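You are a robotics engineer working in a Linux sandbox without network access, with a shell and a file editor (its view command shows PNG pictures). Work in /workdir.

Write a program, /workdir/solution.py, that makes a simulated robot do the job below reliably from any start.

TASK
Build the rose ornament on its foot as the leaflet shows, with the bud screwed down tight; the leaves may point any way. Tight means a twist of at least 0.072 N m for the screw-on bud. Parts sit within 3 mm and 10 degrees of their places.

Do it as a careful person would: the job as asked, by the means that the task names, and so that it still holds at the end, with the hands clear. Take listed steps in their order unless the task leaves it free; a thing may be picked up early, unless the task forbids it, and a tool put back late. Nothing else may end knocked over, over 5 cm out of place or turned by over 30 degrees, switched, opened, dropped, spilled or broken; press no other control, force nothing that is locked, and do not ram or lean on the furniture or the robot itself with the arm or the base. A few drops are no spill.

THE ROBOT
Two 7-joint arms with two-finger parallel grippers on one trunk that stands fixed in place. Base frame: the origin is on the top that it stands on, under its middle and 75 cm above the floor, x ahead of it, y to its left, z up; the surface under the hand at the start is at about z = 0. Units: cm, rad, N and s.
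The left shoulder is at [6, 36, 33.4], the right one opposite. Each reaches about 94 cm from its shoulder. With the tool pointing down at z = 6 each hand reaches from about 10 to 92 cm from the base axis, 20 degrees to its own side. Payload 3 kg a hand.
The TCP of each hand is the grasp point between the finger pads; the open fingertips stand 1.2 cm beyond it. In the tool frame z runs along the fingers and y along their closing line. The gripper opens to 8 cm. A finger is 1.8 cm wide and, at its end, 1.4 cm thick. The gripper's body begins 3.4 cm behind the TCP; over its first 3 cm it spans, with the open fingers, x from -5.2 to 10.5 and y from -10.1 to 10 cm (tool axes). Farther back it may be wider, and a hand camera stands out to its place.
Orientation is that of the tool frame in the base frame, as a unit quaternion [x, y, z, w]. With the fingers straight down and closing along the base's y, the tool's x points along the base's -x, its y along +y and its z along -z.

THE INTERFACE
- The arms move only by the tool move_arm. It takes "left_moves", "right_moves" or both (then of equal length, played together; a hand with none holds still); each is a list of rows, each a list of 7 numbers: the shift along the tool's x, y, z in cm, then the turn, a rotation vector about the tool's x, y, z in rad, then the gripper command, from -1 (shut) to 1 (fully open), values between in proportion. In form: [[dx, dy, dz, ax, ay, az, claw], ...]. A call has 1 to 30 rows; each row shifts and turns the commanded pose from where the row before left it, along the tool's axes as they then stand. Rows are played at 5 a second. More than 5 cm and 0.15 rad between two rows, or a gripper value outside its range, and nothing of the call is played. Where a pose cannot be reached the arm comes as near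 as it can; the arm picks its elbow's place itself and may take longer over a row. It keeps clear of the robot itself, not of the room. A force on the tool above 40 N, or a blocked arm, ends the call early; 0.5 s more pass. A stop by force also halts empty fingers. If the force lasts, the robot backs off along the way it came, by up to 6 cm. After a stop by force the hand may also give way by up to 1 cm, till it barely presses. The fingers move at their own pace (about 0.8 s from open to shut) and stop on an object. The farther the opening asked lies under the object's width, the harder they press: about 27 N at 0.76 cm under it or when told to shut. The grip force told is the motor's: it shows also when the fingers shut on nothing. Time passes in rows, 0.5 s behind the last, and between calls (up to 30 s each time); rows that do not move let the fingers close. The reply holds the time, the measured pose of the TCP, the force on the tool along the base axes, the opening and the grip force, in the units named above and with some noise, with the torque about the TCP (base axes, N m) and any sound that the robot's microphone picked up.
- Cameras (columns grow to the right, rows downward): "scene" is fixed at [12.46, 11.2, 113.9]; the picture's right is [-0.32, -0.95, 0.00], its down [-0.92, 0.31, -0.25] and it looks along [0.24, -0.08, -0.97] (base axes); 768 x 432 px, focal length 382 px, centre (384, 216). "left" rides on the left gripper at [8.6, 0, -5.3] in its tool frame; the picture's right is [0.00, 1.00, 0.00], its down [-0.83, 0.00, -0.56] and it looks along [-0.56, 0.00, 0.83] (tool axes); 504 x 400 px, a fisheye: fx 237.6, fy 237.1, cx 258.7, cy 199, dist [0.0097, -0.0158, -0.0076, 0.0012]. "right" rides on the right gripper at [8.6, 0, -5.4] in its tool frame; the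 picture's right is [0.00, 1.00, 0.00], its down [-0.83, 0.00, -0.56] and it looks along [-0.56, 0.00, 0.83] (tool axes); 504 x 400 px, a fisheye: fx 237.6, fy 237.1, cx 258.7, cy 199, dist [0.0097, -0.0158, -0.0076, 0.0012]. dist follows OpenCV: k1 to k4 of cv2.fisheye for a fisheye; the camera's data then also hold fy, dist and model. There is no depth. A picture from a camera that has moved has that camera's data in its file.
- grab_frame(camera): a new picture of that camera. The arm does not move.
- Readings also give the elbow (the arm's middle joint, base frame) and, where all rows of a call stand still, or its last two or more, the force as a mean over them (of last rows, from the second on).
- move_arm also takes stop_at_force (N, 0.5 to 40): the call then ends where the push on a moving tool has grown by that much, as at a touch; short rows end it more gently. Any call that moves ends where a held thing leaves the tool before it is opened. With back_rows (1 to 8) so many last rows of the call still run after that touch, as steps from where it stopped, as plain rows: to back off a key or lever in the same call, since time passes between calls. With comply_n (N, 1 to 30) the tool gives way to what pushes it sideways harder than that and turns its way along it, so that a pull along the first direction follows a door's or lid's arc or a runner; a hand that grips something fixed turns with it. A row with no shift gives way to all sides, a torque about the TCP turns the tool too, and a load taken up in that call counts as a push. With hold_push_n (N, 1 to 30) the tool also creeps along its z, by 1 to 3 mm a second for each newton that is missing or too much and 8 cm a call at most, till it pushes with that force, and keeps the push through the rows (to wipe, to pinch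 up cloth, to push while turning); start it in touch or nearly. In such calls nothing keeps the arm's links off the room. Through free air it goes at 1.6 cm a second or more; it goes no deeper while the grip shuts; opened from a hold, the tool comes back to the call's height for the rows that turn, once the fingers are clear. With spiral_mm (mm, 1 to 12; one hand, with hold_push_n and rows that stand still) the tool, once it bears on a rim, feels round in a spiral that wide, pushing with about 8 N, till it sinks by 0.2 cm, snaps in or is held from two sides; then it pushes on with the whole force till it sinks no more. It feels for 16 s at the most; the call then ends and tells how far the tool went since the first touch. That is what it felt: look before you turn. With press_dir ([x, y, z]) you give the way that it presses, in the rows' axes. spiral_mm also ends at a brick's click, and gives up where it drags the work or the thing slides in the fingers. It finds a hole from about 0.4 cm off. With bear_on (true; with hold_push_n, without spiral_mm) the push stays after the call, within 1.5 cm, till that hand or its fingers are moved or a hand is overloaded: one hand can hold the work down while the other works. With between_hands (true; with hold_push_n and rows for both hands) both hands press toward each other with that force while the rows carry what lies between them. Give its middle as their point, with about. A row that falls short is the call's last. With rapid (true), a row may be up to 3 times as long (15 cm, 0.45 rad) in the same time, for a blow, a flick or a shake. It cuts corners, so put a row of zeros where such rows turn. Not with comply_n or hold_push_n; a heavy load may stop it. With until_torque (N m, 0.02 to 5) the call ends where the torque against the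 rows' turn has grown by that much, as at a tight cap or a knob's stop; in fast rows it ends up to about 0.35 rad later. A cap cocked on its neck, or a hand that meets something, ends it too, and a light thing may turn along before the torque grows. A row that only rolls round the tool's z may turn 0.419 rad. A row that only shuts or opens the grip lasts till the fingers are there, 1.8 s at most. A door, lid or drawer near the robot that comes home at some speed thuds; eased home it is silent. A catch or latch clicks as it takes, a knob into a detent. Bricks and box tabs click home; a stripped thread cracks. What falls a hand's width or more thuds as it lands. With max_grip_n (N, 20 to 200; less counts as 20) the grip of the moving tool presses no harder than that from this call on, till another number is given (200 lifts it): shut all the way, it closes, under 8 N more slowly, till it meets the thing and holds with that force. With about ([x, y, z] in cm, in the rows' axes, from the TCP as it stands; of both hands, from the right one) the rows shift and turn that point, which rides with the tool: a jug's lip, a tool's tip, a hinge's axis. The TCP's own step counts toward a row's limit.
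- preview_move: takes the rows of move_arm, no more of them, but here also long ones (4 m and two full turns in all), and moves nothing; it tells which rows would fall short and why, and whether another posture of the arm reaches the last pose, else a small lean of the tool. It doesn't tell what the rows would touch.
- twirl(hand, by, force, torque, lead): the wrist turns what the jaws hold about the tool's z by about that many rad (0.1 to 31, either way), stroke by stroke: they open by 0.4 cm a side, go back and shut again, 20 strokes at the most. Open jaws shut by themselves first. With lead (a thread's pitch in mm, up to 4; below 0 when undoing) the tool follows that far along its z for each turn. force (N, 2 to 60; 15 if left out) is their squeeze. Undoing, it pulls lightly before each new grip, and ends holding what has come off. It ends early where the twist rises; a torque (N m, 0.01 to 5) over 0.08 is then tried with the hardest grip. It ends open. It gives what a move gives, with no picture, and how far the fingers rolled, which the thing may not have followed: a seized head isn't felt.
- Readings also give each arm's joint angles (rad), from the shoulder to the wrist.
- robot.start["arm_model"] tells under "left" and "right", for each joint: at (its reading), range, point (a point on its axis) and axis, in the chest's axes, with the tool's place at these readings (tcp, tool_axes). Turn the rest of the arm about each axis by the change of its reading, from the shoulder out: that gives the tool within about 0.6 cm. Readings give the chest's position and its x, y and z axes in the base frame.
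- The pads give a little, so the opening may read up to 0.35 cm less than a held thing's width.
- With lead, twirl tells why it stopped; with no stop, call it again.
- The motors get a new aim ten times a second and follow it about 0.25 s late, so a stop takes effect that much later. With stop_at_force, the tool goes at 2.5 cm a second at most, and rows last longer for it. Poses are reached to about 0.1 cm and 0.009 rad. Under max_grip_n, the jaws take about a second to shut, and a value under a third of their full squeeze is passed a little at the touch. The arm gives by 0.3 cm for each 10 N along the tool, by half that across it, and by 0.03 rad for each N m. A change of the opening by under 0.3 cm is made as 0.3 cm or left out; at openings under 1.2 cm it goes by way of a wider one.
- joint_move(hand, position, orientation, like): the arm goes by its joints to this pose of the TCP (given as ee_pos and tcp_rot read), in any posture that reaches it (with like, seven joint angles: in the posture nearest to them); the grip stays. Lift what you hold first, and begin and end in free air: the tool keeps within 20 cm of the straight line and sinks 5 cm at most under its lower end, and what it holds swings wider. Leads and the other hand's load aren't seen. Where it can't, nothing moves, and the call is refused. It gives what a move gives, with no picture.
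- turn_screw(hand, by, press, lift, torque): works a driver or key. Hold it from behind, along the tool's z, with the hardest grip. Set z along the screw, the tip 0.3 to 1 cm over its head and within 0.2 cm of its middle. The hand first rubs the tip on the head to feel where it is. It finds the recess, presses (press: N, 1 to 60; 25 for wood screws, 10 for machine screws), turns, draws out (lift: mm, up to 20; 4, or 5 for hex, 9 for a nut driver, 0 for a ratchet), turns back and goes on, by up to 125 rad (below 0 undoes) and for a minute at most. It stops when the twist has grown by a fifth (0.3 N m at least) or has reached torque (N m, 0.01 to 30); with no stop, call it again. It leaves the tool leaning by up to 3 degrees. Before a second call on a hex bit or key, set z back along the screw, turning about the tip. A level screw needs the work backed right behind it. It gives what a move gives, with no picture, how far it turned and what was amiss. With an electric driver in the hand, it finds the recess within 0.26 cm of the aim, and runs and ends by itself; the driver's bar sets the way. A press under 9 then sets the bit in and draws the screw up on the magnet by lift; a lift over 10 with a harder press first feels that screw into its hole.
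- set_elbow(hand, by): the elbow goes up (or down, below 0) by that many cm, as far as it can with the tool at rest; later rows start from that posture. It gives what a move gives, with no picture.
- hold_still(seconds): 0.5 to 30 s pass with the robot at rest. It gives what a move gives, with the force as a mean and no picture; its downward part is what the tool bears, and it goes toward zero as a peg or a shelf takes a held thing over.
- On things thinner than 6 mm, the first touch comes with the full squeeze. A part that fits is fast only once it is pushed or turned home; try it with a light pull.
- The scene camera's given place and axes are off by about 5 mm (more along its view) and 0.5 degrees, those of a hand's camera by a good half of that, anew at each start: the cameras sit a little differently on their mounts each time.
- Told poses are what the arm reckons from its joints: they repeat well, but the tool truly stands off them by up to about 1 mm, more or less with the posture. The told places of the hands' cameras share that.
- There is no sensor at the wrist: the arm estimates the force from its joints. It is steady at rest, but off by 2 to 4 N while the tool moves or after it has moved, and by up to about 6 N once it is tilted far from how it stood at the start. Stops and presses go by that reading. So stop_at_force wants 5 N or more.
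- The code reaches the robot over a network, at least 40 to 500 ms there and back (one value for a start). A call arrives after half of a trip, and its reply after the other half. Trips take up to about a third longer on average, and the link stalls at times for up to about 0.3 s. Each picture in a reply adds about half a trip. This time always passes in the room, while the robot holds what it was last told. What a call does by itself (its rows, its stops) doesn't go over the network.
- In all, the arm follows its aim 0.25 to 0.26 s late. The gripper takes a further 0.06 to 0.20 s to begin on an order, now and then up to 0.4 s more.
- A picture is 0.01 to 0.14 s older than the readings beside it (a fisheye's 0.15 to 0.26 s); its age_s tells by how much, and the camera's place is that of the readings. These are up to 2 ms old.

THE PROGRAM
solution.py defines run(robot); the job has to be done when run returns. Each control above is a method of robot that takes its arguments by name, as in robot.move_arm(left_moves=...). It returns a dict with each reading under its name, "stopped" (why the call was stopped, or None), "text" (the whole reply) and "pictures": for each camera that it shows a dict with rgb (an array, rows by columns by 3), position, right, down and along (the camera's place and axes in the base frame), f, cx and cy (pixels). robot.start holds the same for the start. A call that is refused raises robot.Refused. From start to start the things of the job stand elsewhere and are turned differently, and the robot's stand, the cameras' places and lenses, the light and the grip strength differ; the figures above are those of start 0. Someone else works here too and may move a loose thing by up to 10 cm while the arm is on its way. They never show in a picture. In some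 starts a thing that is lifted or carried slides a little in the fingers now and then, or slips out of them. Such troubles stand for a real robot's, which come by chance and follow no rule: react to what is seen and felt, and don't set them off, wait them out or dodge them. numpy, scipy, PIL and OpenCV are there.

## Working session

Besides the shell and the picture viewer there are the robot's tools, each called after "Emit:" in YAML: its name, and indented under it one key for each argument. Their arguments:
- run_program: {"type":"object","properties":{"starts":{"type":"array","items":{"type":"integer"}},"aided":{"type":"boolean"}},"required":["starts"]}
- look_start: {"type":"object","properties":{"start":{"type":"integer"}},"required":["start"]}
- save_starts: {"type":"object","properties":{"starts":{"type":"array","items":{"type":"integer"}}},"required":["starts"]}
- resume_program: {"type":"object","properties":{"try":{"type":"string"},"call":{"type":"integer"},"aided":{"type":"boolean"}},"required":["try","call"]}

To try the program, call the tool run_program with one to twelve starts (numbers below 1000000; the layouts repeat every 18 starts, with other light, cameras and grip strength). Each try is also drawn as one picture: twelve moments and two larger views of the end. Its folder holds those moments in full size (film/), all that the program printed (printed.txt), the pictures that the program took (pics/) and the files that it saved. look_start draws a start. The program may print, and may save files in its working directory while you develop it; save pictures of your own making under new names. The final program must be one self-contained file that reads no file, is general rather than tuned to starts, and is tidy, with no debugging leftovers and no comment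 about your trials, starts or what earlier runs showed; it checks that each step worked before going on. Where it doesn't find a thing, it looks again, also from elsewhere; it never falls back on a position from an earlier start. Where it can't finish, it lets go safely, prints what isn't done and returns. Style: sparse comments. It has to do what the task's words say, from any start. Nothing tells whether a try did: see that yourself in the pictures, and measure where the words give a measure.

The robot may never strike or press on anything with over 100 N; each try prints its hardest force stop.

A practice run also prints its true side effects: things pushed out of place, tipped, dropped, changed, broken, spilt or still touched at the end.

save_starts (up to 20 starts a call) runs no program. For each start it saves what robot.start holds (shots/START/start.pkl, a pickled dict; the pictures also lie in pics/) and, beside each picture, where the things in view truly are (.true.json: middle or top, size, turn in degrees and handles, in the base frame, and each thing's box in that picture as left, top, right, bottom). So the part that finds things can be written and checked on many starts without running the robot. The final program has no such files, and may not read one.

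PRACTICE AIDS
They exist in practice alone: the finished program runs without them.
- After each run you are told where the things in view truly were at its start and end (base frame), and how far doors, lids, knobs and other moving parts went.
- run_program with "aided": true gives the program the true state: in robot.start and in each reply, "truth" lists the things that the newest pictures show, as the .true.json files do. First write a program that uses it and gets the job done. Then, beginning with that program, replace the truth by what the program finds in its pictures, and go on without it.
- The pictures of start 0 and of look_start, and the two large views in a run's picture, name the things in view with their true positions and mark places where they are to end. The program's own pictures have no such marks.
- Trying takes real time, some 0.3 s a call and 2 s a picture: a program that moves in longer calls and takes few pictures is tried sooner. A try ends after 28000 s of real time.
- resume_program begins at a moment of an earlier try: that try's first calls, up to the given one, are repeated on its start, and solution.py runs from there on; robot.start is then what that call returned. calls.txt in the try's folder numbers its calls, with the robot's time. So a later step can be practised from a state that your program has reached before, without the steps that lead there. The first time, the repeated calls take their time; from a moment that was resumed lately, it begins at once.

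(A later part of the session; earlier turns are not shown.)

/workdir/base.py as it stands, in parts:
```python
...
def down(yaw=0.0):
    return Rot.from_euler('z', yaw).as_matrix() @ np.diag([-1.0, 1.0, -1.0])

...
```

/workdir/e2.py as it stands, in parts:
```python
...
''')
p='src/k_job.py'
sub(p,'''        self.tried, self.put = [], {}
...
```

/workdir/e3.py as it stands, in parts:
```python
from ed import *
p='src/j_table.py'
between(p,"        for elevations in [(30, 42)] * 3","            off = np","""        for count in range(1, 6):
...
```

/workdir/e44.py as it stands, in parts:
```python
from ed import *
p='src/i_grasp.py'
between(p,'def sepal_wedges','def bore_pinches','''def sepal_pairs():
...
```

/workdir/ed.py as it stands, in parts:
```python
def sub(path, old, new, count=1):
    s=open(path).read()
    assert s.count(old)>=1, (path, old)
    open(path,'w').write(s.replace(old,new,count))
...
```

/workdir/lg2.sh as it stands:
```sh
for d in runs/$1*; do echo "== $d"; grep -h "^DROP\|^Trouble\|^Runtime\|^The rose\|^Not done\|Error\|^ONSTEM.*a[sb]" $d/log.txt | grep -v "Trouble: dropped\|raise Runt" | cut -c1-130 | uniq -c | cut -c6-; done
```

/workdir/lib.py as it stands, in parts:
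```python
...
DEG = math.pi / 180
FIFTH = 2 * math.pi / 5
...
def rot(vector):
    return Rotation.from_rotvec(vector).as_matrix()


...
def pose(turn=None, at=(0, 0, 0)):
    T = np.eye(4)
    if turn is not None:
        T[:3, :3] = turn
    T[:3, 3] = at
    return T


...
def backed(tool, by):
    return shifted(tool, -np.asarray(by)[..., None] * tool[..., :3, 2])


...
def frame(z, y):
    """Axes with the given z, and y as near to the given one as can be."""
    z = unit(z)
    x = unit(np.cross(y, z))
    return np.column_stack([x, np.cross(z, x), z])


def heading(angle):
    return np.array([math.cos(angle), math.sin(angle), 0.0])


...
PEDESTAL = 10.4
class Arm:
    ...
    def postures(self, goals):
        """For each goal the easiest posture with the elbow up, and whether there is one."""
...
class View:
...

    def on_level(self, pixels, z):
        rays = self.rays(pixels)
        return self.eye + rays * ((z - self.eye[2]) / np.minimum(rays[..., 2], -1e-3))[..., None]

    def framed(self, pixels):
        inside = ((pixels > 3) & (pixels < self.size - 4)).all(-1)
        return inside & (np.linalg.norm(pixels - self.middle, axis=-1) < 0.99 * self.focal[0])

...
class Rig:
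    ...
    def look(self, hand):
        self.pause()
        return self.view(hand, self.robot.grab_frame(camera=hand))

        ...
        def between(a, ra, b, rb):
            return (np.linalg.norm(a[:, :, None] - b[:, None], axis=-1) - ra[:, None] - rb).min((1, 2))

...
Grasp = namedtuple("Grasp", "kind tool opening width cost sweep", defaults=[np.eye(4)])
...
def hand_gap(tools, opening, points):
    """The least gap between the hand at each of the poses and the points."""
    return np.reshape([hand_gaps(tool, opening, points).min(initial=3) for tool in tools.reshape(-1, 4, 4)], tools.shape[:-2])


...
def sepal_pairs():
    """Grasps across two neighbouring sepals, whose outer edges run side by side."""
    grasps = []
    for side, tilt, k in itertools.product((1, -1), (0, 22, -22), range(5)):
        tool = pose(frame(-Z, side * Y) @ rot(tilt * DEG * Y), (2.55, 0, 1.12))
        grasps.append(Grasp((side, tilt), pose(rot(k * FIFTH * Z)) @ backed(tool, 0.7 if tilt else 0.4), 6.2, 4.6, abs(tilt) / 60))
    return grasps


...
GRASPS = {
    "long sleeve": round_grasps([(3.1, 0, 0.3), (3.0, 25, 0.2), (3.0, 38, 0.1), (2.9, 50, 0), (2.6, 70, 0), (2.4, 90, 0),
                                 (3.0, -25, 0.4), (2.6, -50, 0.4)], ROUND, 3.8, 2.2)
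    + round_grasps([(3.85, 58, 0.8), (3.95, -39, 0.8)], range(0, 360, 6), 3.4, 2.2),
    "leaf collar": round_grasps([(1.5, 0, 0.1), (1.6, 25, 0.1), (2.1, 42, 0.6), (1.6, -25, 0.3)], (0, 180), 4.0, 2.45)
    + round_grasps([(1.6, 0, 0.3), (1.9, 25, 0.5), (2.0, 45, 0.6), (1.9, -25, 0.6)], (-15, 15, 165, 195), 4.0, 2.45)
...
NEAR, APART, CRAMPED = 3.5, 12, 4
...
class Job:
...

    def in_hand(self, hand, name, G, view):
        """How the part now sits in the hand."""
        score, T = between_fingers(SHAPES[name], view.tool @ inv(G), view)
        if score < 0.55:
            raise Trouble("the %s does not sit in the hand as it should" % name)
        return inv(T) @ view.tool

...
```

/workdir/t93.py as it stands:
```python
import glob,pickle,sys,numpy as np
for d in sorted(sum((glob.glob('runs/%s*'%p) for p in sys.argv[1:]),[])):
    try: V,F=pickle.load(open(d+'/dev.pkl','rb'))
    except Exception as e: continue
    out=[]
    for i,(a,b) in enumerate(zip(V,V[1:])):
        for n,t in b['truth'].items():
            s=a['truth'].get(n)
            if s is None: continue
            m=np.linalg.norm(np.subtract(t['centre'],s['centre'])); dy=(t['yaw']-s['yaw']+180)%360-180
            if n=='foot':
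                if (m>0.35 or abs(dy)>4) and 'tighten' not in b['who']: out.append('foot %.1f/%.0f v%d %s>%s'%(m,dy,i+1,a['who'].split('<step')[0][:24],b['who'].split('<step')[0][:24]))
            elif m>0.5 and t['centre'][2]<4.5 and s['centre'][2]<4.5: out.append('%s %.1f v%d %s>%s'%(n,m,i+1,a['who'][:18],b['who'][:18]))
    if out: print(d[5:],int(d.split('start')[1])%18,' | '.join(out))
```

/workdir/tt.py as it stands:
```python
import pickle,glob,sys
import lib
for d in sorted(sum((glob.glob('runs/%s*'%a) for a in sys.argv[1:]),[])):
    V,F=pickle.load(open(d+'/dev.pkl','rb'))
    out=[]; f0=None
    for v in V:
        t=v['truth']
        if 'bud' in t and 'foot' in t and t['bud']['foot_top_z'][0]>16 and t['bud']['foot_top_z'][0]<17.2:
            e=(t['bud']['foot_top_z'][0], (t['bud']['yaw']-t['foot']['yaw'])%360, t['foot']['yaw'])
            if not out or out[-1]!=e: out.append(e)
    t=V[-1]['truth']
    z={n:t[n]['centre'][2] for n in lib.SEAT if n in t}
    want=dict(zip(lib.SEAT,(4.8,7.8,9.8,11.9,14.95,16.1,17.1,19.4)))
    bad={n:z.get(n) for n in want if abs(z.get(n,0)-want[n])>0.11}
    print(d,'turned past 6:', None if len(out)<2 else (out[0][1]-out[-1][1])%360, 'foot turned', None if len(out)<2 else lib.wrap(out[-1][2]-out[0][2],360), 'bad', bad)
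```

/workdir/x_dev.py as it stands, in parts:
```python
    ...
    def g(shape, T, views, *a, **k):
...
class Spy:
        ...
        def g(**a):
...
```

Emit:
run_program:
  starts: [174,176,177,178,179,180,184,185]
  aided: true

```text
start 174: the program ran to its end; ended at 1349 s after 583 calls; force stops 0; side effects: none; picture: runs/052_start174/film.png
truly, at the start (base frame, cm): ornament foot middle [25.2, -0.5, 8.7], turned 142.0 degrees; long stem sleeve middle [33.3, 27.1, 2.9], turned -162.0 degrees; leaf collar middle [18.2, -16.3, 1.9], turned -36.0 degrees; short stem sleeve middle [28.1, -14.6, 2.2], turned 24.0 degrees; sepal star middle [18.0, 17.8, 1.7], turned -146.0 degrees; large petal cup middle [37.3, 38.6, 2.7], turned 37.0 degrees; medium petal cup middle [31.9, -35.6, 3.1], turned -177.0 degrees; small petal cup middle [28.4, 19.2, 2.9], turned -172.0 degrees; screw-on bud middle [22.0, -37.5, 2.5], turned 50.0 degrees; glue nozzle middle [48.0, -34.5, 16.9], turned to 120.0 degrees (shut 0.0, open 120.0); bird house ornament middle [50.9, -60.7, 13.8], turned -144.0 degrees; glue bottle collar middle [48.0, -34.5, 15.0], turned -128.0 degrees; narrow two-petal cone middle [57.2, -6.9, 0.7], its own corners [[54.7, -7.4, 1.5], [54.6, -7.5, 0.9], [57.1, -9.5, 1.1], [58.5, -5.5, 0.4]], 100% lying open; one-petal cone middle [54.0, -10.1, 0.6], its own corners [[52.4, -8.9, 1.3], [52.3, -11.1, 1.1], [55.7, -10.3, 0.2], [55.7, -9.9, 0.2]], 84% lying open; wide two-petal cone middle [49.6, -3.6, 1.1], its own corners [[46.6, -2.8, 2.3], [48.6, -6.3, 0.1], [49.7, -7.0, 1.5], [51.4, -2.1, 0.4]], 47% lying open; oval sign middle [50.0, -59.5, 9.1], turned -144.0 degrees
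truly, at the end (base frame, cm): ornament foot middle [25.3, -0.1, 8.7], turned 135.0 degrees; long stem sleeve middle [25.3, -0.1, 4.8], turned -168.0 degrees; leaf collar middle [25.3, -0.1, 7.8], turned -32.0 degrees; short stem sleeve middle [25.3, -0.1, 9.8], turned -9.0 degrees; sepal star middle [24.9, -0.2, 11.9], turned -82.0 degrees; large petal cup middle [25.1, 0.0, 15.0], turned 62.0 degrees; medium petal cup middle [25.3, -0.3, 16.1], turned -10.0 degrees; small petal cup middle [25.4, -0.1, 17.1], turned -83.0 degrees; screw-on bud middle [25.3, -0.1, 19.4], turned -34.0 degrees
truly, parts that move: glue nozzle turns from 0 (shut) to 120 (open) degrees: 120 at the start, 120 to 120 on the way, 120 at the end; thirty second key slides from 0 (shut) to 2 (open) mm: -0 at the start, -0 to -0 on the way, -0 at the end; sixty second key slides from 0 (shut) to 2 (open) mm: -0 at the start, -0 to -0 on the way, -0 at the end

start 176: the program ran to its end; ended at 1323 s after 578 calls; force stops 0; side effects: none; picture: runs/052_start176/film.png
truly, at the start (base frame, cm): ornament foot middle [26.7, -1.2, 8.7], turned 122.0 degrees; long stem sleeve middle [21.0, 26.1, 2.9], turned -91.0 degrees; leaf collar middle [21.7, -16.3, 1.9], turned -142.0 degrees; short stem sleeve middle [30.8, -13.8, 2.2], turned 153.0 degrees; sepal star middle [22.5, 19.2, 1.7], turned -81.0 degrees; large petal cup middle [22.4, 36.3, 3.2], turned -92.0 degrees; medium petal cup middle [25.7, -32.9, 3.1], turned -160.0 degrees; small petal cup middle [37.2, 19.5, 2.9], turned -128.0 degrees; screw-on bud middle [35.7, -30.9, 2.5], turned 122.0 degrees; glue nozzle middle [48.0, -34.5, 16.9], turned to 120.0 degrees (shut 0.0, open 120.0); bird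 house ornament middle [50.9, -60.7, 13.8], turned -144.0 degrees; glue bottle collar middle [48.0, -34.5, 15.0], turned -128.0 degrees; oval sign middle [50.0, -59.5, 9.1], turned -144.0 degrees; narrow two-petal cone middle [57.2, -6.9, 0.7], its own corners [[54.7, -7.4, 1.5], [54.6, -7.5, 0.9], [57.1, -9.5, 1.1], [58.5, -5.5, 0.4]], 100% lying open; orange middle [67.4, -59.1, 16.4], turned -90.0 degrees; wide two-petal cone middle [49.6, -3.6, 1.1], its own corners [[46.6, -2.8, 2.3], [48.6, -6.3, 0.1], [49.7, -7.0, 1.5], [51.4, -2.1, 0.4]], 47% lying open
truly, at the end (base frame, cm): ornament foot middle [26.8, -0.8, 8.7], turned 116.0 degrees; long stem sleeve middle [26.8, -0.8, 4.8], turned -117.0 degrees; leaf collar middle [26.8, -0.8, 7.8], turned 129.0 degrees; short stem sleeve middle [26.8, -0.8, 9.8], turned 136.0 degrees; sepal star middle [26.7, -1.1, 11.9], turned -28.0 degrees; large petal cup middle [27.0, -0.8, 15.0], turned -103.0 degrees; medium petal cup middle [27.0, -0.7, 16.1], turned 114.0 degrees; small petal cup middle [26.9, -0.7, 17.1], turned -100.0 degrees; screw-on bud middle [26.8, -0.8, 19.4], turned -39.0 degrees
truly, parts that move: glue nozzle turns from 0 (shut) to 120 (open) degrees: 120 at the start, 120 to 120 on the way, 120 at the end; thirty second key slides from 0 (shut) to 2 (open) mm: -0 at the start, -0 to -0 on the way, -0 at the end; sixty second key slides from 0 (shut) to 2 (open) mm: -0 at the start, -0 to -0 on the way, -0 at the end

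start 177: the program ran to its end; ended at 1700 s after 776 calls; force stops 0; side effects: none; picture: runs/052_start177/film.png
truly, at the start (base frame, cm): ornament foot middle [28.4, -4.8, 8.7], turned -104.0 degrees; long stem sleeve middle [37.1, 24.0, 2.9], turned 139.0 degrees; leaf collar middle [19.6, -22.8, 1.9], turned -86.0 degrees; short stem sleeve middle [23.8, -40.6, 2.2], turned 17.0 degrees; sepal star middle [21.4, 23.3, 1.7], turned 173.0 degrees; large petal cup middle [25.1, 38.0, 3.2], turned -133.0 degrees; medium petal cup middle [30.5, -29.9, 3.1], turned -16.0 degrees; small petal cup middle [34.9, 16.0, 2.9], turned 62.0 degrees; screw-on bud middle [37.7, -37.9, 1.8], turned 67.0 degrees; glue nozzle middle [48.0, -34.5, 16.9], turned to 120.0 degrees (shut 0.0, open 120.0); glue bottle collar middle [48.0, -34.5, 15.0], turned -128.0 degrees; bird house ornament middle [50.9, -60.7, 13.8], turned -144.0 degrees; oval sign middle [50.0, -59.5, 9.1], turned -144.0 degrees; orange middle [64.7, -52.6, 10.6], turned -41.0 degrees; orange middle [67.4, -59.1, 16.4], turned -90.0 degrees; narrow three-petal cone middle [42.9, 1.4, 2.7], its own corners [[40.3, 4.3, 0.2], [41.7, -2.4, 0.2], [45.4, -1.4, 0.2], [46.0, 4.1, 0.1]], 67% lying open
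truly, at the end (base frame, cm): ornament foot middle [28.6, -4.6, 8.7], turned -113.0 degrees; long stem sleeve middle [28.6, -4.7, 4.8], turned 106.0 degrees; leaf collar middle [28.6, -4.7, 7.8], turned 116.0 degrees; short stem sleeve middle [28.6, -4.7, 9.8], turned -20.0 degrees; sepal star middle [28.6, -4.3, 11.9], turned 173.0 degrees; large petal cup middle [28.7, -4.4, 15.0], turned -44.0 degrees; medium petal cup middle [28.4, -4.6, 16.1], turned -114.0 degrees; screw-on bud middle [28.6, -4.6, 19.4], turned 179.0 degrees
truly, parts that move: glue nozzle turns from 0 (shut) to 120 (open) degrees: 120 at the start, 120 to 120 on the way, 120 at the end; thirty second key slides from 0 (shut) to 2 (open) mm: -0 at the start, -0 to -0 on the way, -0 at the end; sixty second key slides from 0 (shut) to 2 (open) mm: -0 at the start, -0 to -0 on the way, -0 at the end

start 178: the program ran to its end; ended at 1678 s after 753 calls; force stops 0; side effects: none; picture: runs/052_start178/film.png
truly, at the start (base frame, cm): ornament foot middle [21.4, -1.8, 8.7], turned -160.0 degrees; long stem sleeve middle [19.7, 22.1, 2.9], turned -93.0 degrees; leaf collar middle [29.7, -19.4, 1.9], turned 5.0 degrees; short stem sleeve middle [28.8, -28.9, 2.2], turned -55.0 degrees; sepal star middle [19.3, 14.3, 1.7], turned 32.0 degrees; large petal cup middle [38.5, 31.7, 2.8], turned 142.0 degrees; medium petal cup middle [34.8, -37.8, 3.1], turned 122.0 degrees; small petal cup middle [31.4, 18.1, 2.9], turned -108.0 degrees; screw-on bud middle [31.0, -2.0, 1.6], turned 73.0 degrees; glue nozzle middle [48.0, -34.5, 16.9], turned to 120.0 degrees (shut 0.0, open 120.0); glue bottle collar middle [48.0, -34.5, 15.0], turned -128.0 degrees; leaflet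 middle [66.8, 18.0, 13.3], turned -90.0 degrees; bird house ornament middle [50.9, -60.7, 13.8], turned -144.0 degrees; glue bottle middle [48.0, -34.5, 7.8], turned -128.0 degrees; oval sign middle [50.0, -59.5, 9.1], turned -144.0 degrees; orange middle [64.7, -52.6, 10.6], turned -41.0 degrees
truly, at the end (base frame, cm): ornament foot middle [21.4, -1.8, 8.7], turned -168.0 degrees; long stem sleeve middle [21.4, -1.9, 4.8], turned -100.0 degrees; leaf collar middle [21.4, -1.8, 7.8], turned -78.0 degrees; large petal cup middle [21.5, -1.6, 15.0], turned -26.0 degrees; medium petal cup middle [21.4, -1.9, 16.1], turned -26.0 degrees; small petal cup middle [21.5, -1.9, 17.1], turned -168.0 degrees; screw-on bud middle [21.4, -1.8, 19.4], turned -30.0 degrees
truly, parts that move: glue nozzle turns from 0 (shut) to 120 (open) degrees: 120 at the start, 120 to 120 on the way, 120 at the end; thirty second key slides from 0 (shut) to 2 (open) mm: -0 at the start, -0 to -0 on the way, -0 at the end; sixty second key slides from 0 (shut) to 2 (open) mm: -0 at the start, -0 to -0 on the way, -0 at the end

start 179: the program ran to its end; ended at 1282 s after 544 calls; force stops 0; side effects: none; picture: runs/052_start179/film.png
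truly, at the start (base frame, cm): ornament foot middle [30.0, -2.6, 8.7], turned -144.0 degrees; long stem sleeve middle [18.7, 39.2, 2.9], turned 140.0 degrees; leaf collar middle [22.2, -22.3, 1.9], turned -95.0 degrees; short stem sleeve middle [32.4, -11.5, 1.1], turned 4.0 degrees; sepal star middle [18.1, 15.1, 1.7], turned -26.0 degrees; large petal cup middle [38.8, 37.5, 2.7], turned -88.0 degrees; medium petal cup middle [34.1, -36.5, 3.1], turned -65.0 degrees; small petal cup middle [30.2, 16.8, 2.9], turned 174.0 degrees; screw-on bud middle [23.9, -37.3, 2.5], turned 179.0 degrees; glue nozzle middle [48.0, -34.5, 16.9], turned to 120.0 degrees (shut 0.0, open 120.0); glue bottle collar middle [48.0, -34.5, 15.0], turned -128.0 degrees; thirty second key middle [20.7, -55.9, 9.9], slid to -0.0 (shut 0.0, open 0.2); bird house ornament middle [50.9, -60.7, 13.8], turned -144.0 degrees; wide two-petal cone middle [49.6, -3.6, 1.1], its own corners [[46.6, -2.8, 2.3], [48.6, -6.3, 0.1], [49.7, -7.0, 1.5], [51.4, -2.1, 0.4]], 47% lying open; narrow two-petal cone middle [57.2, -6.8, 0.7], its own corners [[54.7, -7.4, 1.5], [54.6, -7.5, 0.9], [57.1, -9.5, 1.1], [58.5, -5.5, 0.4]], 100% lying open; sixty second key middle [20.7, -58.9, 9.9], slid to -0.0 (shut 0.0, open 0.2)
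truly, at the end (base frame, cm): ornament foot middle [29.8, -2.6, 8.7], turned -154.0 degrees; long stem sleeve middle [29.8, -2.6, 4.8], turned 74.0 degrees; leaf collar middle [29.8, -2.6, 7.8], turned -113.0 degrees; short stem sleeve middle [29.8, -2.6, 9.8], turned 160.0 degrees; sepal star middle [29.7, -3.0, 11.9], turned -12.0 degrees; large petal cup middle [29.7, -2.8, 15.0], turned 132.0 degrees; medium petal cup middle [29.8, -2.8, 16.1], turned -12.0 degrees; small petal cup middle [29.8, -2.7, 17.1], turned 131.0 degrees; screw-on bud middle [29.8, -2.6, 19.4], turned -118.0 degrees
truly, parts that move: glue nozzle turns from 0 (shut) to 120 (open) degrees: 120 at the start, 120 to 120 on the way, 120 at the end; thirty second key slides from 0 (shut) to 2 (open) mm: -0 at the start, -0 to -0 on the way, -0 at the end; sixty second key slides from 0 (shut) to 2 (open) mm: -0 at the start, -0 to -0 on the way, -0 at the end

start 180: the program ran to its end; ended at 1438 s after 644 calls; force stops 0; side effects: none; picture: runs/052_start180/film.png
truly, at the start (base frame, cm): ornament foot middle [21.7, -1.9, 8.7], turned 71.0 degrees; long stem sleeve middle [20.0, 24.7, 2.9], turned -90.0 degrees; leaf collar middle [35.8, -14.5, 1.9], turned 8.0 degrees; short stem sleeve middle [31.1, -22.7, 2.2], turned -177.0 degrees; sepal star middle [22.1, 13.6, 1.7], turned -12.0 degrees; large petal cup middle [35.8, 38.7, 3.2], turned -127.0 degrees; medium petal cup middle [35.7, -36.6, 3.1], turned -112.0 degrees; small petal cup middle [33.4, 17.1, 2.9], turned -123.0 degrees; screw-on bud middle [21.5, -15.1, 2.5], turned 1.0 degrees; glue nozzle middle [48.0, -34.5, 16.9], turned to 120.0 degrees (shut 0.0, open 120.0); glue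 bottle collar middle [48.0, -34.5, 15.0], turned -128.0 degrees; bird house ornament middle [50.9, -60.7, 13.8], turned -144.0 degrees; oval sign middle [50.0, -59.5, 9.1], turned -144.0 degrees; glue bottle middle [48.0, -34.5, 7.8], turned -128.0 degrees; orange middle [64.7, -52.6, 10.6], turned -41.0 degrees; orange middle [67.4, -59.1, 16.4], turned -90.0 degrees
truly, at the end (base frame, cm): ornament foot middle [21.5, -2.0, 8.7], turned 62.0 degrees; long stem sleeve middle [21.4, -2.0, 4.8], turned -121.0 degrees; leaf collar middle [21.4, -2.1, 7.8], turned -52.0 degrees; short stem sleeve middle [21.4, -2.0, 9.8], turned 171.0 degrees; sepal star middle [21.4, -2.4, 11.9], turned -11.0 degrees; large petal cup middle [21.3, -2.2, 15.0], turned 133.0 degrees; medium petal cup middle [21.5, -1.9, 16.1], turned 133.0 degrees; small petal cup middle [21.5, -2.1, 17.1], turned -154.0 degrees; screw-on bud middle [21.5, -2.0, 19.4], turned -171.0 degrees
truly, parts that move: glue nozzle turns from 0 (shut) to 120 (open) degrees: 120 at the start, 120 to 120 on the way, 120 at the end; thirty second key slides from 0 (shut) to 2 (open) mm: -0 at the start, -0 to -0 on the way, -0 at the end; sixty second key slides from 0 (shut) to 2 (open) mm: -0 at the start, -0 to -0 on the way, -0 at the end

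start 184: the program ran to its end; ended at 1363 s after 606 calls; force stops 0; side effects: none; picture: runs/052_start184/film.png
truly, at the start (base frame, cm): ornament foot middle [29.3, 1.2, 8.7], turned -164.0 degrees; long stem sleeve middle [24.0, 40.9, 2.9], turned 23.0 degrees; leaf collar middle [21.9, -16.0, 1.9], turned 110.0 degrees; short stem sleeve middle [39.1, -23.8, 1.1], turned 81.0 degrees; sepal star middle [22.4, 19.2, 1.7], turned -85.0 degrees; large petal cup middle [34.8, 38.4, 3.2], turned -154.0 degrees; medium petal cup middle [31.2, -31.8, 3.1], turned -162.0 degrees; small petal cup middle [35.5, 19.4, 2.9], turned 116.0 degrees; screw-on bud middle [34.1, -14.3, 2.5], turned 114.0 degrees; glue nozzle middle [48.0, -34.5, 16.9], turned to 120.0 degrees (shut 0.0, open 120.0); glue bottle collar middle [48.0, -34.5, 15.0], turned -128.0 degrees; glue bottle middle [48.0, -34.5, 7.8], turned -128.0 degrees; leaflet middle [66.8, 18.0, 13.3], turned -90.0 degrees; wide three-petal cone middle [43.2, 9.7, 1.8], its own corners [[39.7, 13.0, 1.6], [40.5, 5.7, 0.9], [42.3, 5.7, 3.0], [45.8, 10.3, 0.3]], 49% lying open; flattened three-petal cone middle [50.9, 18.6, 1.2], its own corners [[50.1, 20.8, 0.1], [47.4, 15.8, 0.0], [56.0, 14.2, 0.5], [50.5, 20.8, 0.3]], 62% lying open; bird house ornament middle [50.9, -60.7, 13.8], turned -144.0 degrees
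truly, at the end (base frame, cm): ornament foot middle [29.5, 1.5, 8.7], turned -170.0 degrees; long stem sleeve middle [29.5, 1.4, 4.8], turned -80.0 degrees; leaf collar middle [29.5, 1.5, 7.8], turned -170.0 degrees; short stem sleeve middle [29.5, 1.5, 9.8], turned -126.0 degrees; sepal star middle [29.5, 1.8, 11.9], turned -173.0 degrees; large petal cup middle [29.6, 1.7, 15.0], turned -27.0 degrees; medium petal cup middle [29.6, 1.5, 16.1], turned 116.0 degrees; small petal cup middle [29.5, 1.4, 17.1], turned 114.0 degrees; screw-on bud middle [29.5, 1.5, 19.4], turned -77.0 degrees
truly, parts that move: glue nozzle turns from 0 (shut) to 120 (open) degrees: 120 at the start, 120 to 120 on the way, 120 at the end; thirty second key slides from 0 (shut) to 2 (open) mm: -0 at the start, -0 to -0 on the way, -0 at the end; sixty second key slides from 0 (shut) to 2 (open) mm: -0 at the start, -0 to -0 on the way, -0 at the end

start 185: the program ran to its end; ended at 1269 s after 539 calls; force stops 0; side effects: none; picture: runs/052_start185/film.png
truly, at the start (base frame, cm): ornament foot middle [25.4, -0.6, 8.7], turned 10.0 degrees; long stem sleeve middle [18.1, 38.9, 2.9], turned -67.0 degrees; leaf collar middle [18.0, -22.2, 1.9], turned 8.0 degrees; short stem sleeve middle [21.4, -33.1, 2.2], turned 31.0 degrees; sepal star middle [35.5, 22.8, 1.7], turned 108.0 degrees; large petal cup middle [32.9, 37.7, 3.2], turned -71.0 degrees; medium petal cup middle [34.9, -33.2, 3.1], turned -147.0 degrees; small petal cup middle [35.1, 11.9, 2.4], turned 101.0 degrees; screw-on bud middle [32.3, -10.4, 1.6], turned 126.0 degrees; glue nozzle middle [48.0, -34.5, 16.9], turned to 120.0 degrees (shut 0.0, open 120.0); glue bottle collar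 middle [48.0, -34.5, 15.0], turned -128.0 degrees; leaflet middle [66.8, 18.0, 13.3], turned -90.0 degrees; glue bottle middle [48.0, -34.5, 7.8], turned -128.0 degrees; orange middle [64.7, -52.6, 10.6], turned -41.0 degrees; bird house ornament middle [50.9, -60.7, 13.8], turned -144.0 degrees; orange middle [67.4, -59.1, 16.4], turned -90.0 degrees
truly, at the end (base frame, cm): ornament foot middle [25.3, -0.8, 8.7], turned 2.0 degrees; long stem sleeve middle [25.4, -0.7, 4.8], turned -123.0 degrees; leaf collar middle [25.3, -0.8, 7.8], turned 39.0 degrees; short stem sleeve middle [25.3, -0.8, 9.8], turned -67.0 degrees; sepal star middle [25.1, -0.5, 11.9], turned -142.0 degrees; large petal cup middle [25.5, -0.7, 15.0], turned -70.0 degrees; medium petal cup middle [25.2, -0.7, 16.1], turned -143.0 degrees; small petal cup middle [25.2, -0.8, 17.1], turned 73.0 degrees; screw-on bud middle [25.3, -0.8, 19.4], turned -150.0 degrees
truly, parts that move: glue nozzle turns from 0 (shut) to 120 (open) degrees: 120 at the start, 120 to 120 on the way, 120 at the end; thirty second key slides from 0 (shut) to 2 (open) mm: -0 at the start, -0 to -0 on the way, -0 at the end; sixty second key slides from 0 (shut) to 2 (open) mm: -0 at the start, -0 to -0 on the way, -0 at the end; glue gun trigger slides from 0 (shut) to 12 (open) mm: -0 at the start, -0 to -0 on the way, -0 at the end
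```

```bash
cd /workdir; sh lg2.sh 052; python3 tt.py 052; python3 t93.py 052 | head -30
```

```text
== runs/052_start174
 1 DROP bud [ 1.06 -2.   21.74]
 1 ONSTEM bud askew truth [-1.43  2.25 19.4 ] 78
 1 The rose is built and its bud is tight.
== runs/052_start176
 1 DROP bud [ 1.34  1.82 21.72]
 1 ONSTEM bud askew truth [ 0.31 -1.79 19.3 ] 64
 1 The rose is built and its bud is tight.
== runs/052_start177
 1 Trouble: the short sleeve is not where it was seen
 1 Trouble: the bud has been moved
 1 DROP bud [-0.14  1.35 21.23]
 1 ONSTEM bud absent truth [ 7.5  13.13  1.6 ] 89
 1 The rose is built and its bud is tight.
== runs/052_start178
 1 Trouble: the left arm was stopped: stopped (left hand): the held thing left the tool; the commanded pose is now the measured one
 1 ONSTEM small cup askew truth [ 1.55  2.2  19.  ] 39
 1 Trouble: the left hand did not get there: stopped in row 4 (left hand): the held thing left the tool; the commanded pose is now th
 1 DROP bud [ 1.02  0.68 21.56]
 1 ONSTEM bud askew truth [ 2.55  1.72 19.3 ] 71
 1 The rose is built and its bud is tight.
== runs/052_start179
 1 Trouble: the leaf collar is not where it was seen
 1 DROP bud [ 1.95 -1.14 21.72]
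 1 ONSTEM bud askew truth [-1.13  1.95 19.3 ] 77
 1 The rose is built and its bud is tight.
== runs/052_start180
 1 DROP bud [-0.11 -0.28 21.43]
 1 ONSTEM bud askew truth [-0.15 -2.93 19.3 ] 62
 1 The rose is built and its bud is tight.
== runs/052_start184
 1 DROP bud [-1.01 -0.62 20.68]
 1 ONSTEM bud askew truth [-0.99 -2.55 19.2 ] 56
 1 The rose is built and its bud is tight.
== runs/052_start185
 1 DROP bud [-0.55 -0.37 20.91]
 1 ONSTEM bud askew truth [-2.61 -1.34 19.3 ] 65
 1 The rose is built and its bud is tight.
runs/052_start174 turned past 6: 248.0 foot turned -7.0 bad {}
runs/052_start176 turned past 6: 43.0 foot turned -6.0 bad {}
runs/052_start177 turned past 6: 41.0 foot turned -9.0 bad {}
runs/052_start178 turned past 6: 334.0 foot turned -8.0 bad {}
runs/052_start179 turned past 6: 342.0 foot turned -9.0 bad {}
runs/052_start180 turned past 6: 142.0 foot turned -9.0 bad {}
runs/052_start184 turned past 6: 23.0 foot turned -6.0 bad {}
runs/052_start185 turned past 6: 33.0 foot turned -8.0 bad {}
052_start174 12 bud 1.4 v20 grip<take<add>take<add<step
052_start178 16 small cup 0.8 v68 grip<take<add>survey<locate<run
052_start179 17 leaf collar 9.6 v18 glance<inspect<add>glance<inspect<add | bud 1.4 v18 glance<inspect<add>glance<inspect<add
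052_start185 5 leaf collar 0.6 v14 grip<take<shift>take<shift<step | short sleeve 0.6 v14 grip<take<shift>take<shift<step
```

```bash
cd /workdir && cat src/a_geo.py src/b_kin.py; cat mk.sh; python3 -m pyflakes lib.py 2>&1 | head; awk '{ if (length($0) > 130) print FILENAME": "FNR": "length($0) }' lib.py; wc lib.py
```

```text
import itertools
import math
from collections import Counter, namedtuple
from contextlib import suppress
from operator import itemgetter

import cv2
import numpy as np
from scipy import ndimage
from scipy.optimize import linear_sum_assignment
from scipy.sparse.csgraph import dijkstra
from scipy.spatial import cKDTree
from scipy.spatial.transform import Rotation

X, Y, Z = np.eye(3)
DEG = math.pi / 180
FIFTH = 2 * math.pi / 5
HANDS = ("left", "right")
first, second = itemgetter(0), itemgetter(1)


def other(hand):
    return HANDS[hand == "left"]


def unit(v):
    v = np.asarray(v, float)
    return v / (np.linalg.norm(v, axis=-1, keepdims=True) + 1e-12)


def rot(vector):
    return Rotation.from_rotvec(vector).as_matrix()


def rotvec(matrix):
    return Rotation.from_matrix(matrix).as_rotvec()


def pose(turn=None, at=(0, 0, 0)):
    T = np.eye(4)
    if turn is not None:
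        T[:3, :3] = turn
    T[:3, 3] = at
    return T


def inv(T):
    return np.linalg.inv(T)


def apply(T, points):
    return np.asarray(points, float) @ np.swapaxes(T[..., :3, :3], -1, -2) + T[..., None, :3, 3]


def shifted(T, by):
    T = np.array(T)
    T[..., :3, 3] += by
    return T


def backed(tool, by):
    return shifted(tool, -np.asarray(by)[..., None] * tool[..., :3, 2])


def at_height(T, z):
    return shifted(T, (z - T[..., 2, 3])[..., None] * Z)


def frame(z, y):
    """Axes with the given z, and y as near to the given one as can be."""
    z = unit(z)
    x = unit(np.cross(y, z))
    return np.column_stack([x, np.cross(z, x), z])


def heading(angle):
    return np.array([math.cos(angle), math.sin(angle), 0.0])


def yaw_of(T):
    return math.atan2(T[1, 0], T[0, 0])


def angle_between(a, b):
    return math.acos(float(np.clip(unit(a) @ unit(b), -1, 1)))


def wrap(angle, period=2 * math.pi):
    return (angle + period / 2) % period - period / 2


def gap(A, B):
    return np.linalg.norm(A[:3, 3] - B[:3, 3]), np.linalg.norm(rotvec(A[:3, :3].T @ B[:3, :3]))


def blend(A, B, share):
    turn = A[:3, :3] @ rot(share * rotvec(A[:3, :3].T @ B[:3, :3]))
    return pose(turn, A[:3, 3] + share * (B[:3, 3] - A[:3, 3]))


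def spiral(step, count):
    """Level offsets that cover a disc evenly, from its middle outward."""
    return [step * math.sqrt(k) * heading(2.4 * k) for k in range(1, count + 1)]


def lattice(x, y, z, step):
    return np.stack(np.meshgrid(*(np.arange(*ends, step, dtype=np.float32) for ends in (x, y, z)), indexing="ij"), -1)


# The robot keeps its hands this far from the axis on which an arm stands.
PEDESTAL = 10.4


class Arm:
    """Kinematics of one arm, and balls that enclose its links."""

    def __init__(self, start, hand):
        model = start["arm_model"][hand]
        chest, axes = np.array(start["chest position"]), np.array(start["chest axes"])
        self.at = np.array(model["at"])
        self.low, self.high = np.array(model["range"]).T
        self.point = np.array(model["point"]) @ axes + chest
        self.axis = unit(np.array(model["axis"]) @ axes)
        tool_axes = np.array(model["tool_axes"]) @ axes
        self.tool = pose(frame(tool_axes[2], tool_axes[1]), np.array(model["tcp"]) @ axes + chest)
        self.shoulder = self.point[0]
        self.side = np.sign(self.shoulder[1])
        self.link, self.centre, self.radius = self._balls()

    def _balls(self):
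        p, a = self.point, self.axis
        upper = unit(p[2] - p[0])
        fore = a[4] * np.sign(a[4] @ (p[4] - p[3]))
        tool, inward = self.tool, -self.side * a[5]
        balls = [(0, p[0] - h * Z, PEDESTAL) for h in (30, 25, 20, 15, 10)]
        balls += [(0, p[0] - 27 * Z - 8 * X, 11.5)]
        balls += [(1, p[0] + s * a[1], 6.5) for s in (-7, 0, 7)]
        balls += [(2, p[0] + s * upper, 6.5) for s in (8, 16, 24)]
        balls += [(3, p[3] + s * a[3], 6.5) for s in (-5.5, 0, 5.5)]
        balls += [(4, p[4] - s * fore, 6.2) for s in (33, 27, 21)]
        balls += [(5, p[4] - s * fore + t * inward, r) for s, t, r in ((15, 6, 4.5), (8, 8.5, 4.5), (0, 4.5, 5.5), (0, 9, 5.6))]
        balls += [(6, p[4], 5.5)]
        balls += [(7, apply(tool, [[0, 0, -z]])[0], 5.2) for z in (25, 19, 13)]
        balls += [(7, apply(tool, [[0, y, -7]])[0], 4.0) for y in (-7, -2.5, 2.5, 7)]
        balls += [(7, apply(tool, [[8.6, 0, -6]])[0], 2.8), (7, apply(tool, [[4, 0, -8.5]])[0], 2.5)]
        balls += [(7, apply(tool, [[0, y, -1]])[0], 2.2) for y in (-4, 0, 4)]
        return (np.array(column) for column in zip(*balls))

    def links(self, q):
        """The motion of every link from the posture in which the model was given."""
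        q = np.atleast_2d(q)
        chain = [np.tile(np.eye(4), (len(q), 1, 1))]
        for j in range(7):
            step = chain[0].copy()
            K = np.cross(np.eye(3), self.axis[j])
            d = (q[:, j] - self.at[j])[:, None, None]
            step[:, :3, :3] += np.sin(d) * K + (1 - np.cos(d)) * (K @ K)
            step[:, :3, 3] = self.point[j] - step[:, :3, :3] @ self.point[j]
            chain.append(chain[-1] @ step)
        return np.stack(chain, 1)

    def tool_at(self, q):
        return self.links(q)[:, 7] @ self.tool

    def balls(self, q):
        M = self.links(q)[:, self.link]
        return np.einsum("nbij,bj->nbi", M[..., :3, :3], self.centre) + M[..., :3, 3]

    def slack(self, q):
        """Each posture's distance to the nearest end of a joint's range; the elbow needs less."""
        room = np.minimum(q - self.low, self.high - q)
        return (room * [1, 1, 1, 2.5, 1, 1, 1]).min(-1)

    def solve(self, goals, q, rounds=45, relax=True):
        """Postures that reach the goals, found from q. Returns them and which ones got there."""
        q = np.array(q, float)
        for i in range(rounds):
            M = self.links(q)
            T = M[:, 7] @ self.tool
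            axes = np.einsum("njab,jb->nja", M[:, :7, :3, :3], self.axis)
            points = np.einsum("njab,jb->nja", M[:, :7, :3, :3], self.point) + M[:, :7, :3, 3]
            turn = rotvec(goals[:, :3, :3] @ np.swapaxes(T[:, :3, :3], 1, 2))
            error = np.concatenate([(goals[:, :3, 3] - T[:, :3, 3]) / 30, turn], 1)
            J = np.swapaxes(np.concatenate([np.cross(axes, T[:, None, :3, 3] - points) / 30, axes], 2), 1, 2)
            pull = np.zeros_like(q)
            if relax and i < rounds - 8:
                pull = np.maximum(0, self.low + 0.5 - q) - np.maximum(0, q - self.high + 0.5)
                pull[:, 3] = 0
                pull[:, 2] -= 0.25 * q[:, 2]
            rest = error - np.einsum("nij,nj->ni", J, pull)
            gain = np.linalg.solve(J @ np.swapaxes(J, 1, 2) + 1e-3 * np.eye(6), rest[..., None])[..., 0]
            step = np.einsum("nij,ni->nj", J, gain) + pull
            step *= np.minimum(1, 0.4 / (np.abs(step).max(1, keepdims=True) + 1e-9))
            q = np.clip(q + step, self.low + 0.02, self.high - 0.02)
        return q, np.abs(error).max(1) < 2e-3

    def postures(self, goals):
        """For each goal the easiest posture with the elbow up, and whether there is one."""
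        goals = np.asarray(goals)
        wrist = goals[:, :3, 3] - 20 * goals[:, :3, 2] - self.shoulder
        seeds = np.tile([0, 0.1, 0, 2.1, 0, 0.9, 0], (len(goals), 3, 1)).astype(float)
        seeds[..., 0] = (np.arctan2(wrist[:, 1], wrist[:, 0]) * self.axis[0, 2])[:, None]
        seeds[..., 6] = self.low[6] + (self.high[6] - self.low[6]) * np.array([0.17, 0.5, 0.83])
        q, found = self.solve(np.repeat(goals, 3, 0), seeds.reshape(-1, 7))
        strain = np.where(found, self.strain(q), np.inf).reshape(-1, 3)
        best = strain.argmin(1)
        rows = np.arange(len(goals))
        return q.reshape(-1, 3, 7)[rows, best], np.isfinite(strain[rows, best])

    def strain(self, q):
        near_end = np.maximum(0, 0.5 - self.slack(q))
        return 8 * near_end ** 2 + 0.3 * q[:, 2] ** 2 + 0.15 * q[:, 4] ** 2 + np.maximum(0, 0.9 - q[:, 3]) ** 2
cat src/[a-z]_*.py > lib.py
python3.13: No module named pyflakes
lib.py: 1203: 131
lib.py: 1297: 131
lib.py: 1752: 131
lib.py: 1770: 135
  2136  14105 111446 lib.py
```

```bash
cd /workdir && cat > unused.py <<'E'
import ast,re,collections
s=open('lib.py').read(); t=ast.parse(s)
words=collections.Counter(re.findall(r'[A-Za-z_]\w*',s))
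for n in ast.walk(t):
    if isinstance(n,(ast.FunctionDef,ast.ClassDef)) and words[n.name]<2: print('unused def',n.name)
    if isinstance(n,ast.Name) and isinstance(n.ctx,ast.Store) and words[n.id]<2: print('unused name',n.id,n.lineno)
    if isinstance(n,ast.Attribute) and isinstance(n.ctx,ast.Store) and words[n.attr]<2: print('unused attr',n.attr,n.lineno)
    if isinstance(n,(ast.Import,ast.ImportFrom)):
        for a in n.names:
            if words[(a.asname or a.name)]<2: print('unused import',a.name)
    if isinstance(n,ast.FunctionDef):
        st={x.id for x in ast.walk(n) if isinstance(x,ast.Name) and isinstance(x.ctx,ast.Store)}|{a.arg for a in n.args.args}
        ld={x.id for x in ast.walk(n) if isinstance(x,ast.Name) and isinstance(x.ctx,ast.Load)}
        u=st-ld-{'_','self'}
        if u: print('unused local',n.name,u)
E
python3 unused.py; grep -n "#" lib.py
```

```text
unused def on_level
unused local in_hand {'hand'}
110:# The robot keeps its hands this far from the axis on which an arm stands.
241:# A finger as boxes: half its width, then from and to outward of the pad's face, then from and to along the tool.
725:# How far a pose may be off: along x, y and z, then about them.
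965:# The parts in the leaflet's order, each with the height at which its underside belongs.
968:# Where the stem's five flats end, where the bud stands before it is screwed on, and where the stem ends.
1125:# The hand behind its fingers, as boxes in the tool's axes: palm, the box on its back, camera, bracket and wrist.
1131:# The tool's pose in the part's axes, the opening before, the reading when shut, how much speaks against it,
1132:# and how the part's axes change as it is taken.
1268:# Where the left camera surveys from and what it looks at; the right one mirrors that.
1524:# Where a hand can put back what it holds, and how far it opens to let go.
1527:# A bud that lies nearer than this to the stem would be hemmed in by the leaves and petals.
1529:# The bud runs free for this many radians; the rest is turned with the foot pressed down, or the foot would turn too.
1680:        # A fingertip may come twice as deep into the clutter's rim as a grasp.
1731:        # A pose from which the part can't be put on is worth as much as it shortens the way to one from which it can.
1921:            # A finger that opened between two cups' petals would wedge there.
```

```bash
cd /workdir && cat > e1.py <<'E'
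from ed import *
import re
between('src/c_cam.py', '    def on_level(', '    def framed(', '')
s=open('src/k_job.py').read()
s=re.sub(r'self\.in_hand\(([\w.]+), (name|"bud"), G, (?:self\.)?rig\.look\(\1\)\)', r'self.in_hand(\1, \2, G)', s)
s=s.replace('''    def in_hand(self, hand, name, G, view):
        """How the part now sits in the hand."""
''','''    def in_hand(self, hand, name, G, view=None):
        """How the part now sits in the hand."""
        view = view or self.rig.look(hand)
''')
open('src/k_job.py','w').write(s)
sub('src/a_geo.py','import itertools\n','''"""Builds the rose ornament on its foot.

The parts are found by fitting their shapes to the hand cameras' pictures. Each is taken, threaded on the stem by feel
and looked at in its place; the bud is then screwed down. T is a thing's pose, G the tool's pose in a held part's axes.
"""
import itertools
''')
E
python3 e1.py; ./mk.sh; grep -n "in_hand(" lib.py; awk '{ if (length($0) > 130) print FNR": "$0 }' lib.py; python3 unused.py
```

```text
1821:        return self.in_hand(hand, name, G)
1828:        G = self.in_hand(giver, name, G)
1837:        return pick, self.in_hand(pick.hand, name, G)
1839:    def in_hand(self, hand, name, G, view=None):
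1887:        G = self.in_hand(pick.hand, name, G)
1899:                G = self.in_hand(hand, name, G, view)
1944:                    G = self.in_hand(hand, name, G)
1960:            G = self.in_hand(hand, name, G)
1974:            held = self.in_hand(hand, "bud", G)
1204:         grasps.append(Grasp((side, tilt), pose(rot(k * FIFTH * Z)) @ backed(tool, 0.7 if tilt else 0.4), 6.2, 4.6, abs(tilt) / 60))
1298:         bound = (PEDESTAL - 0.1) * np.array([heading(a) for a in np.arange(-1.6, 1.6, 0.08)]) + np.arange(1, 24)[:, None, None] * Z
1753:         rooms = [hand_gap(np.array([grasp.tool, backed(grasp.tool, NEAR)]), grasp.opening, points).min() for grasp in GRASPS[name]]
1771:             (giving, given), (q, found) = rig.arms[giver].postures(meetings[tried] @ G), rig.arms[taker].postures(backed(tools, APART))
```

```bash
cd /workdir && cat > e1.py <<'E'
from ed import *
sub('src/i_grasp.py','''        tool = pose(frame(-Z, side * Y) @ rot(tilt * DEG * Y), (2.55, 0, 1.12))
        grasps.append(Grasp((side, tilt), pose(rot(k * FIFTH * Z)) @ backed(tool, 0.7 if tilt else 0.4), 6.2, 4.6, abs(tilt) / 60))''','''        tool = backed(pose(frame(-Z, side * Y) @ rot(tilt * DEG * Y), (2.55, 0, 1.12)), 0.7 if tilt else 0.4)
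        grasps.append(Grasp((side, tilt), pose(rot(k * FIFTH * Z)) @ tool, 6.2, 4.6, abs(tilt) / 60))''')
sub('src/j_table.py','''        bound = (PEDESTAL - 0.1) * np.array([heading(a) for a in np.arange(-1.6, 1.6, 0.08)]) + np.arange(1, 24)[:, None, None] * Z
        bounds = [bound.reshape(-1, 3) + arm.shoulder * [1, 1, 0] for arm in self.rig.arms.values()]''','''        arc = (PEDESTAL - 0.1) * np.array([heading(a) for a in np.arange(-1.6, 1.6, 0.08)])
        bounds = [arc + arm.shoulder * [1, 1, 0] + z * Z for arm in self.rig.arms.values() for z in range(1, 24)]''')
sub('src/k_job.py','''        rooms = [hand_gap(np.array([grasp.tool, backed(grasp.tool, NEAR)]), grasp.opening, points).min() for grasp in GRASPS[name]]''','''        rooms = [hand_gap(np.array([g.tool, backed(g.tool, NEAR)]), g.opening, points).min() for g in GRASPS[name]]''')
sub('src/k_job.py','''            (giving, given), (q, found) = rig.arms[giver].postures(meetings[tried] @ G), rig.arms[taker].postures(backed(tools, APART))
''','''            giving, given = rig.arms[giver].postures(meetings[tried] @ G)
            q, found = rig.arms[taker].postures(backed(tools, APART))
''')
E
python3 e1.py; ./mk.sh; python3 -c "import lib"; cat lib.py x_dev.py > solution.py
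```

```text
(no output)
```

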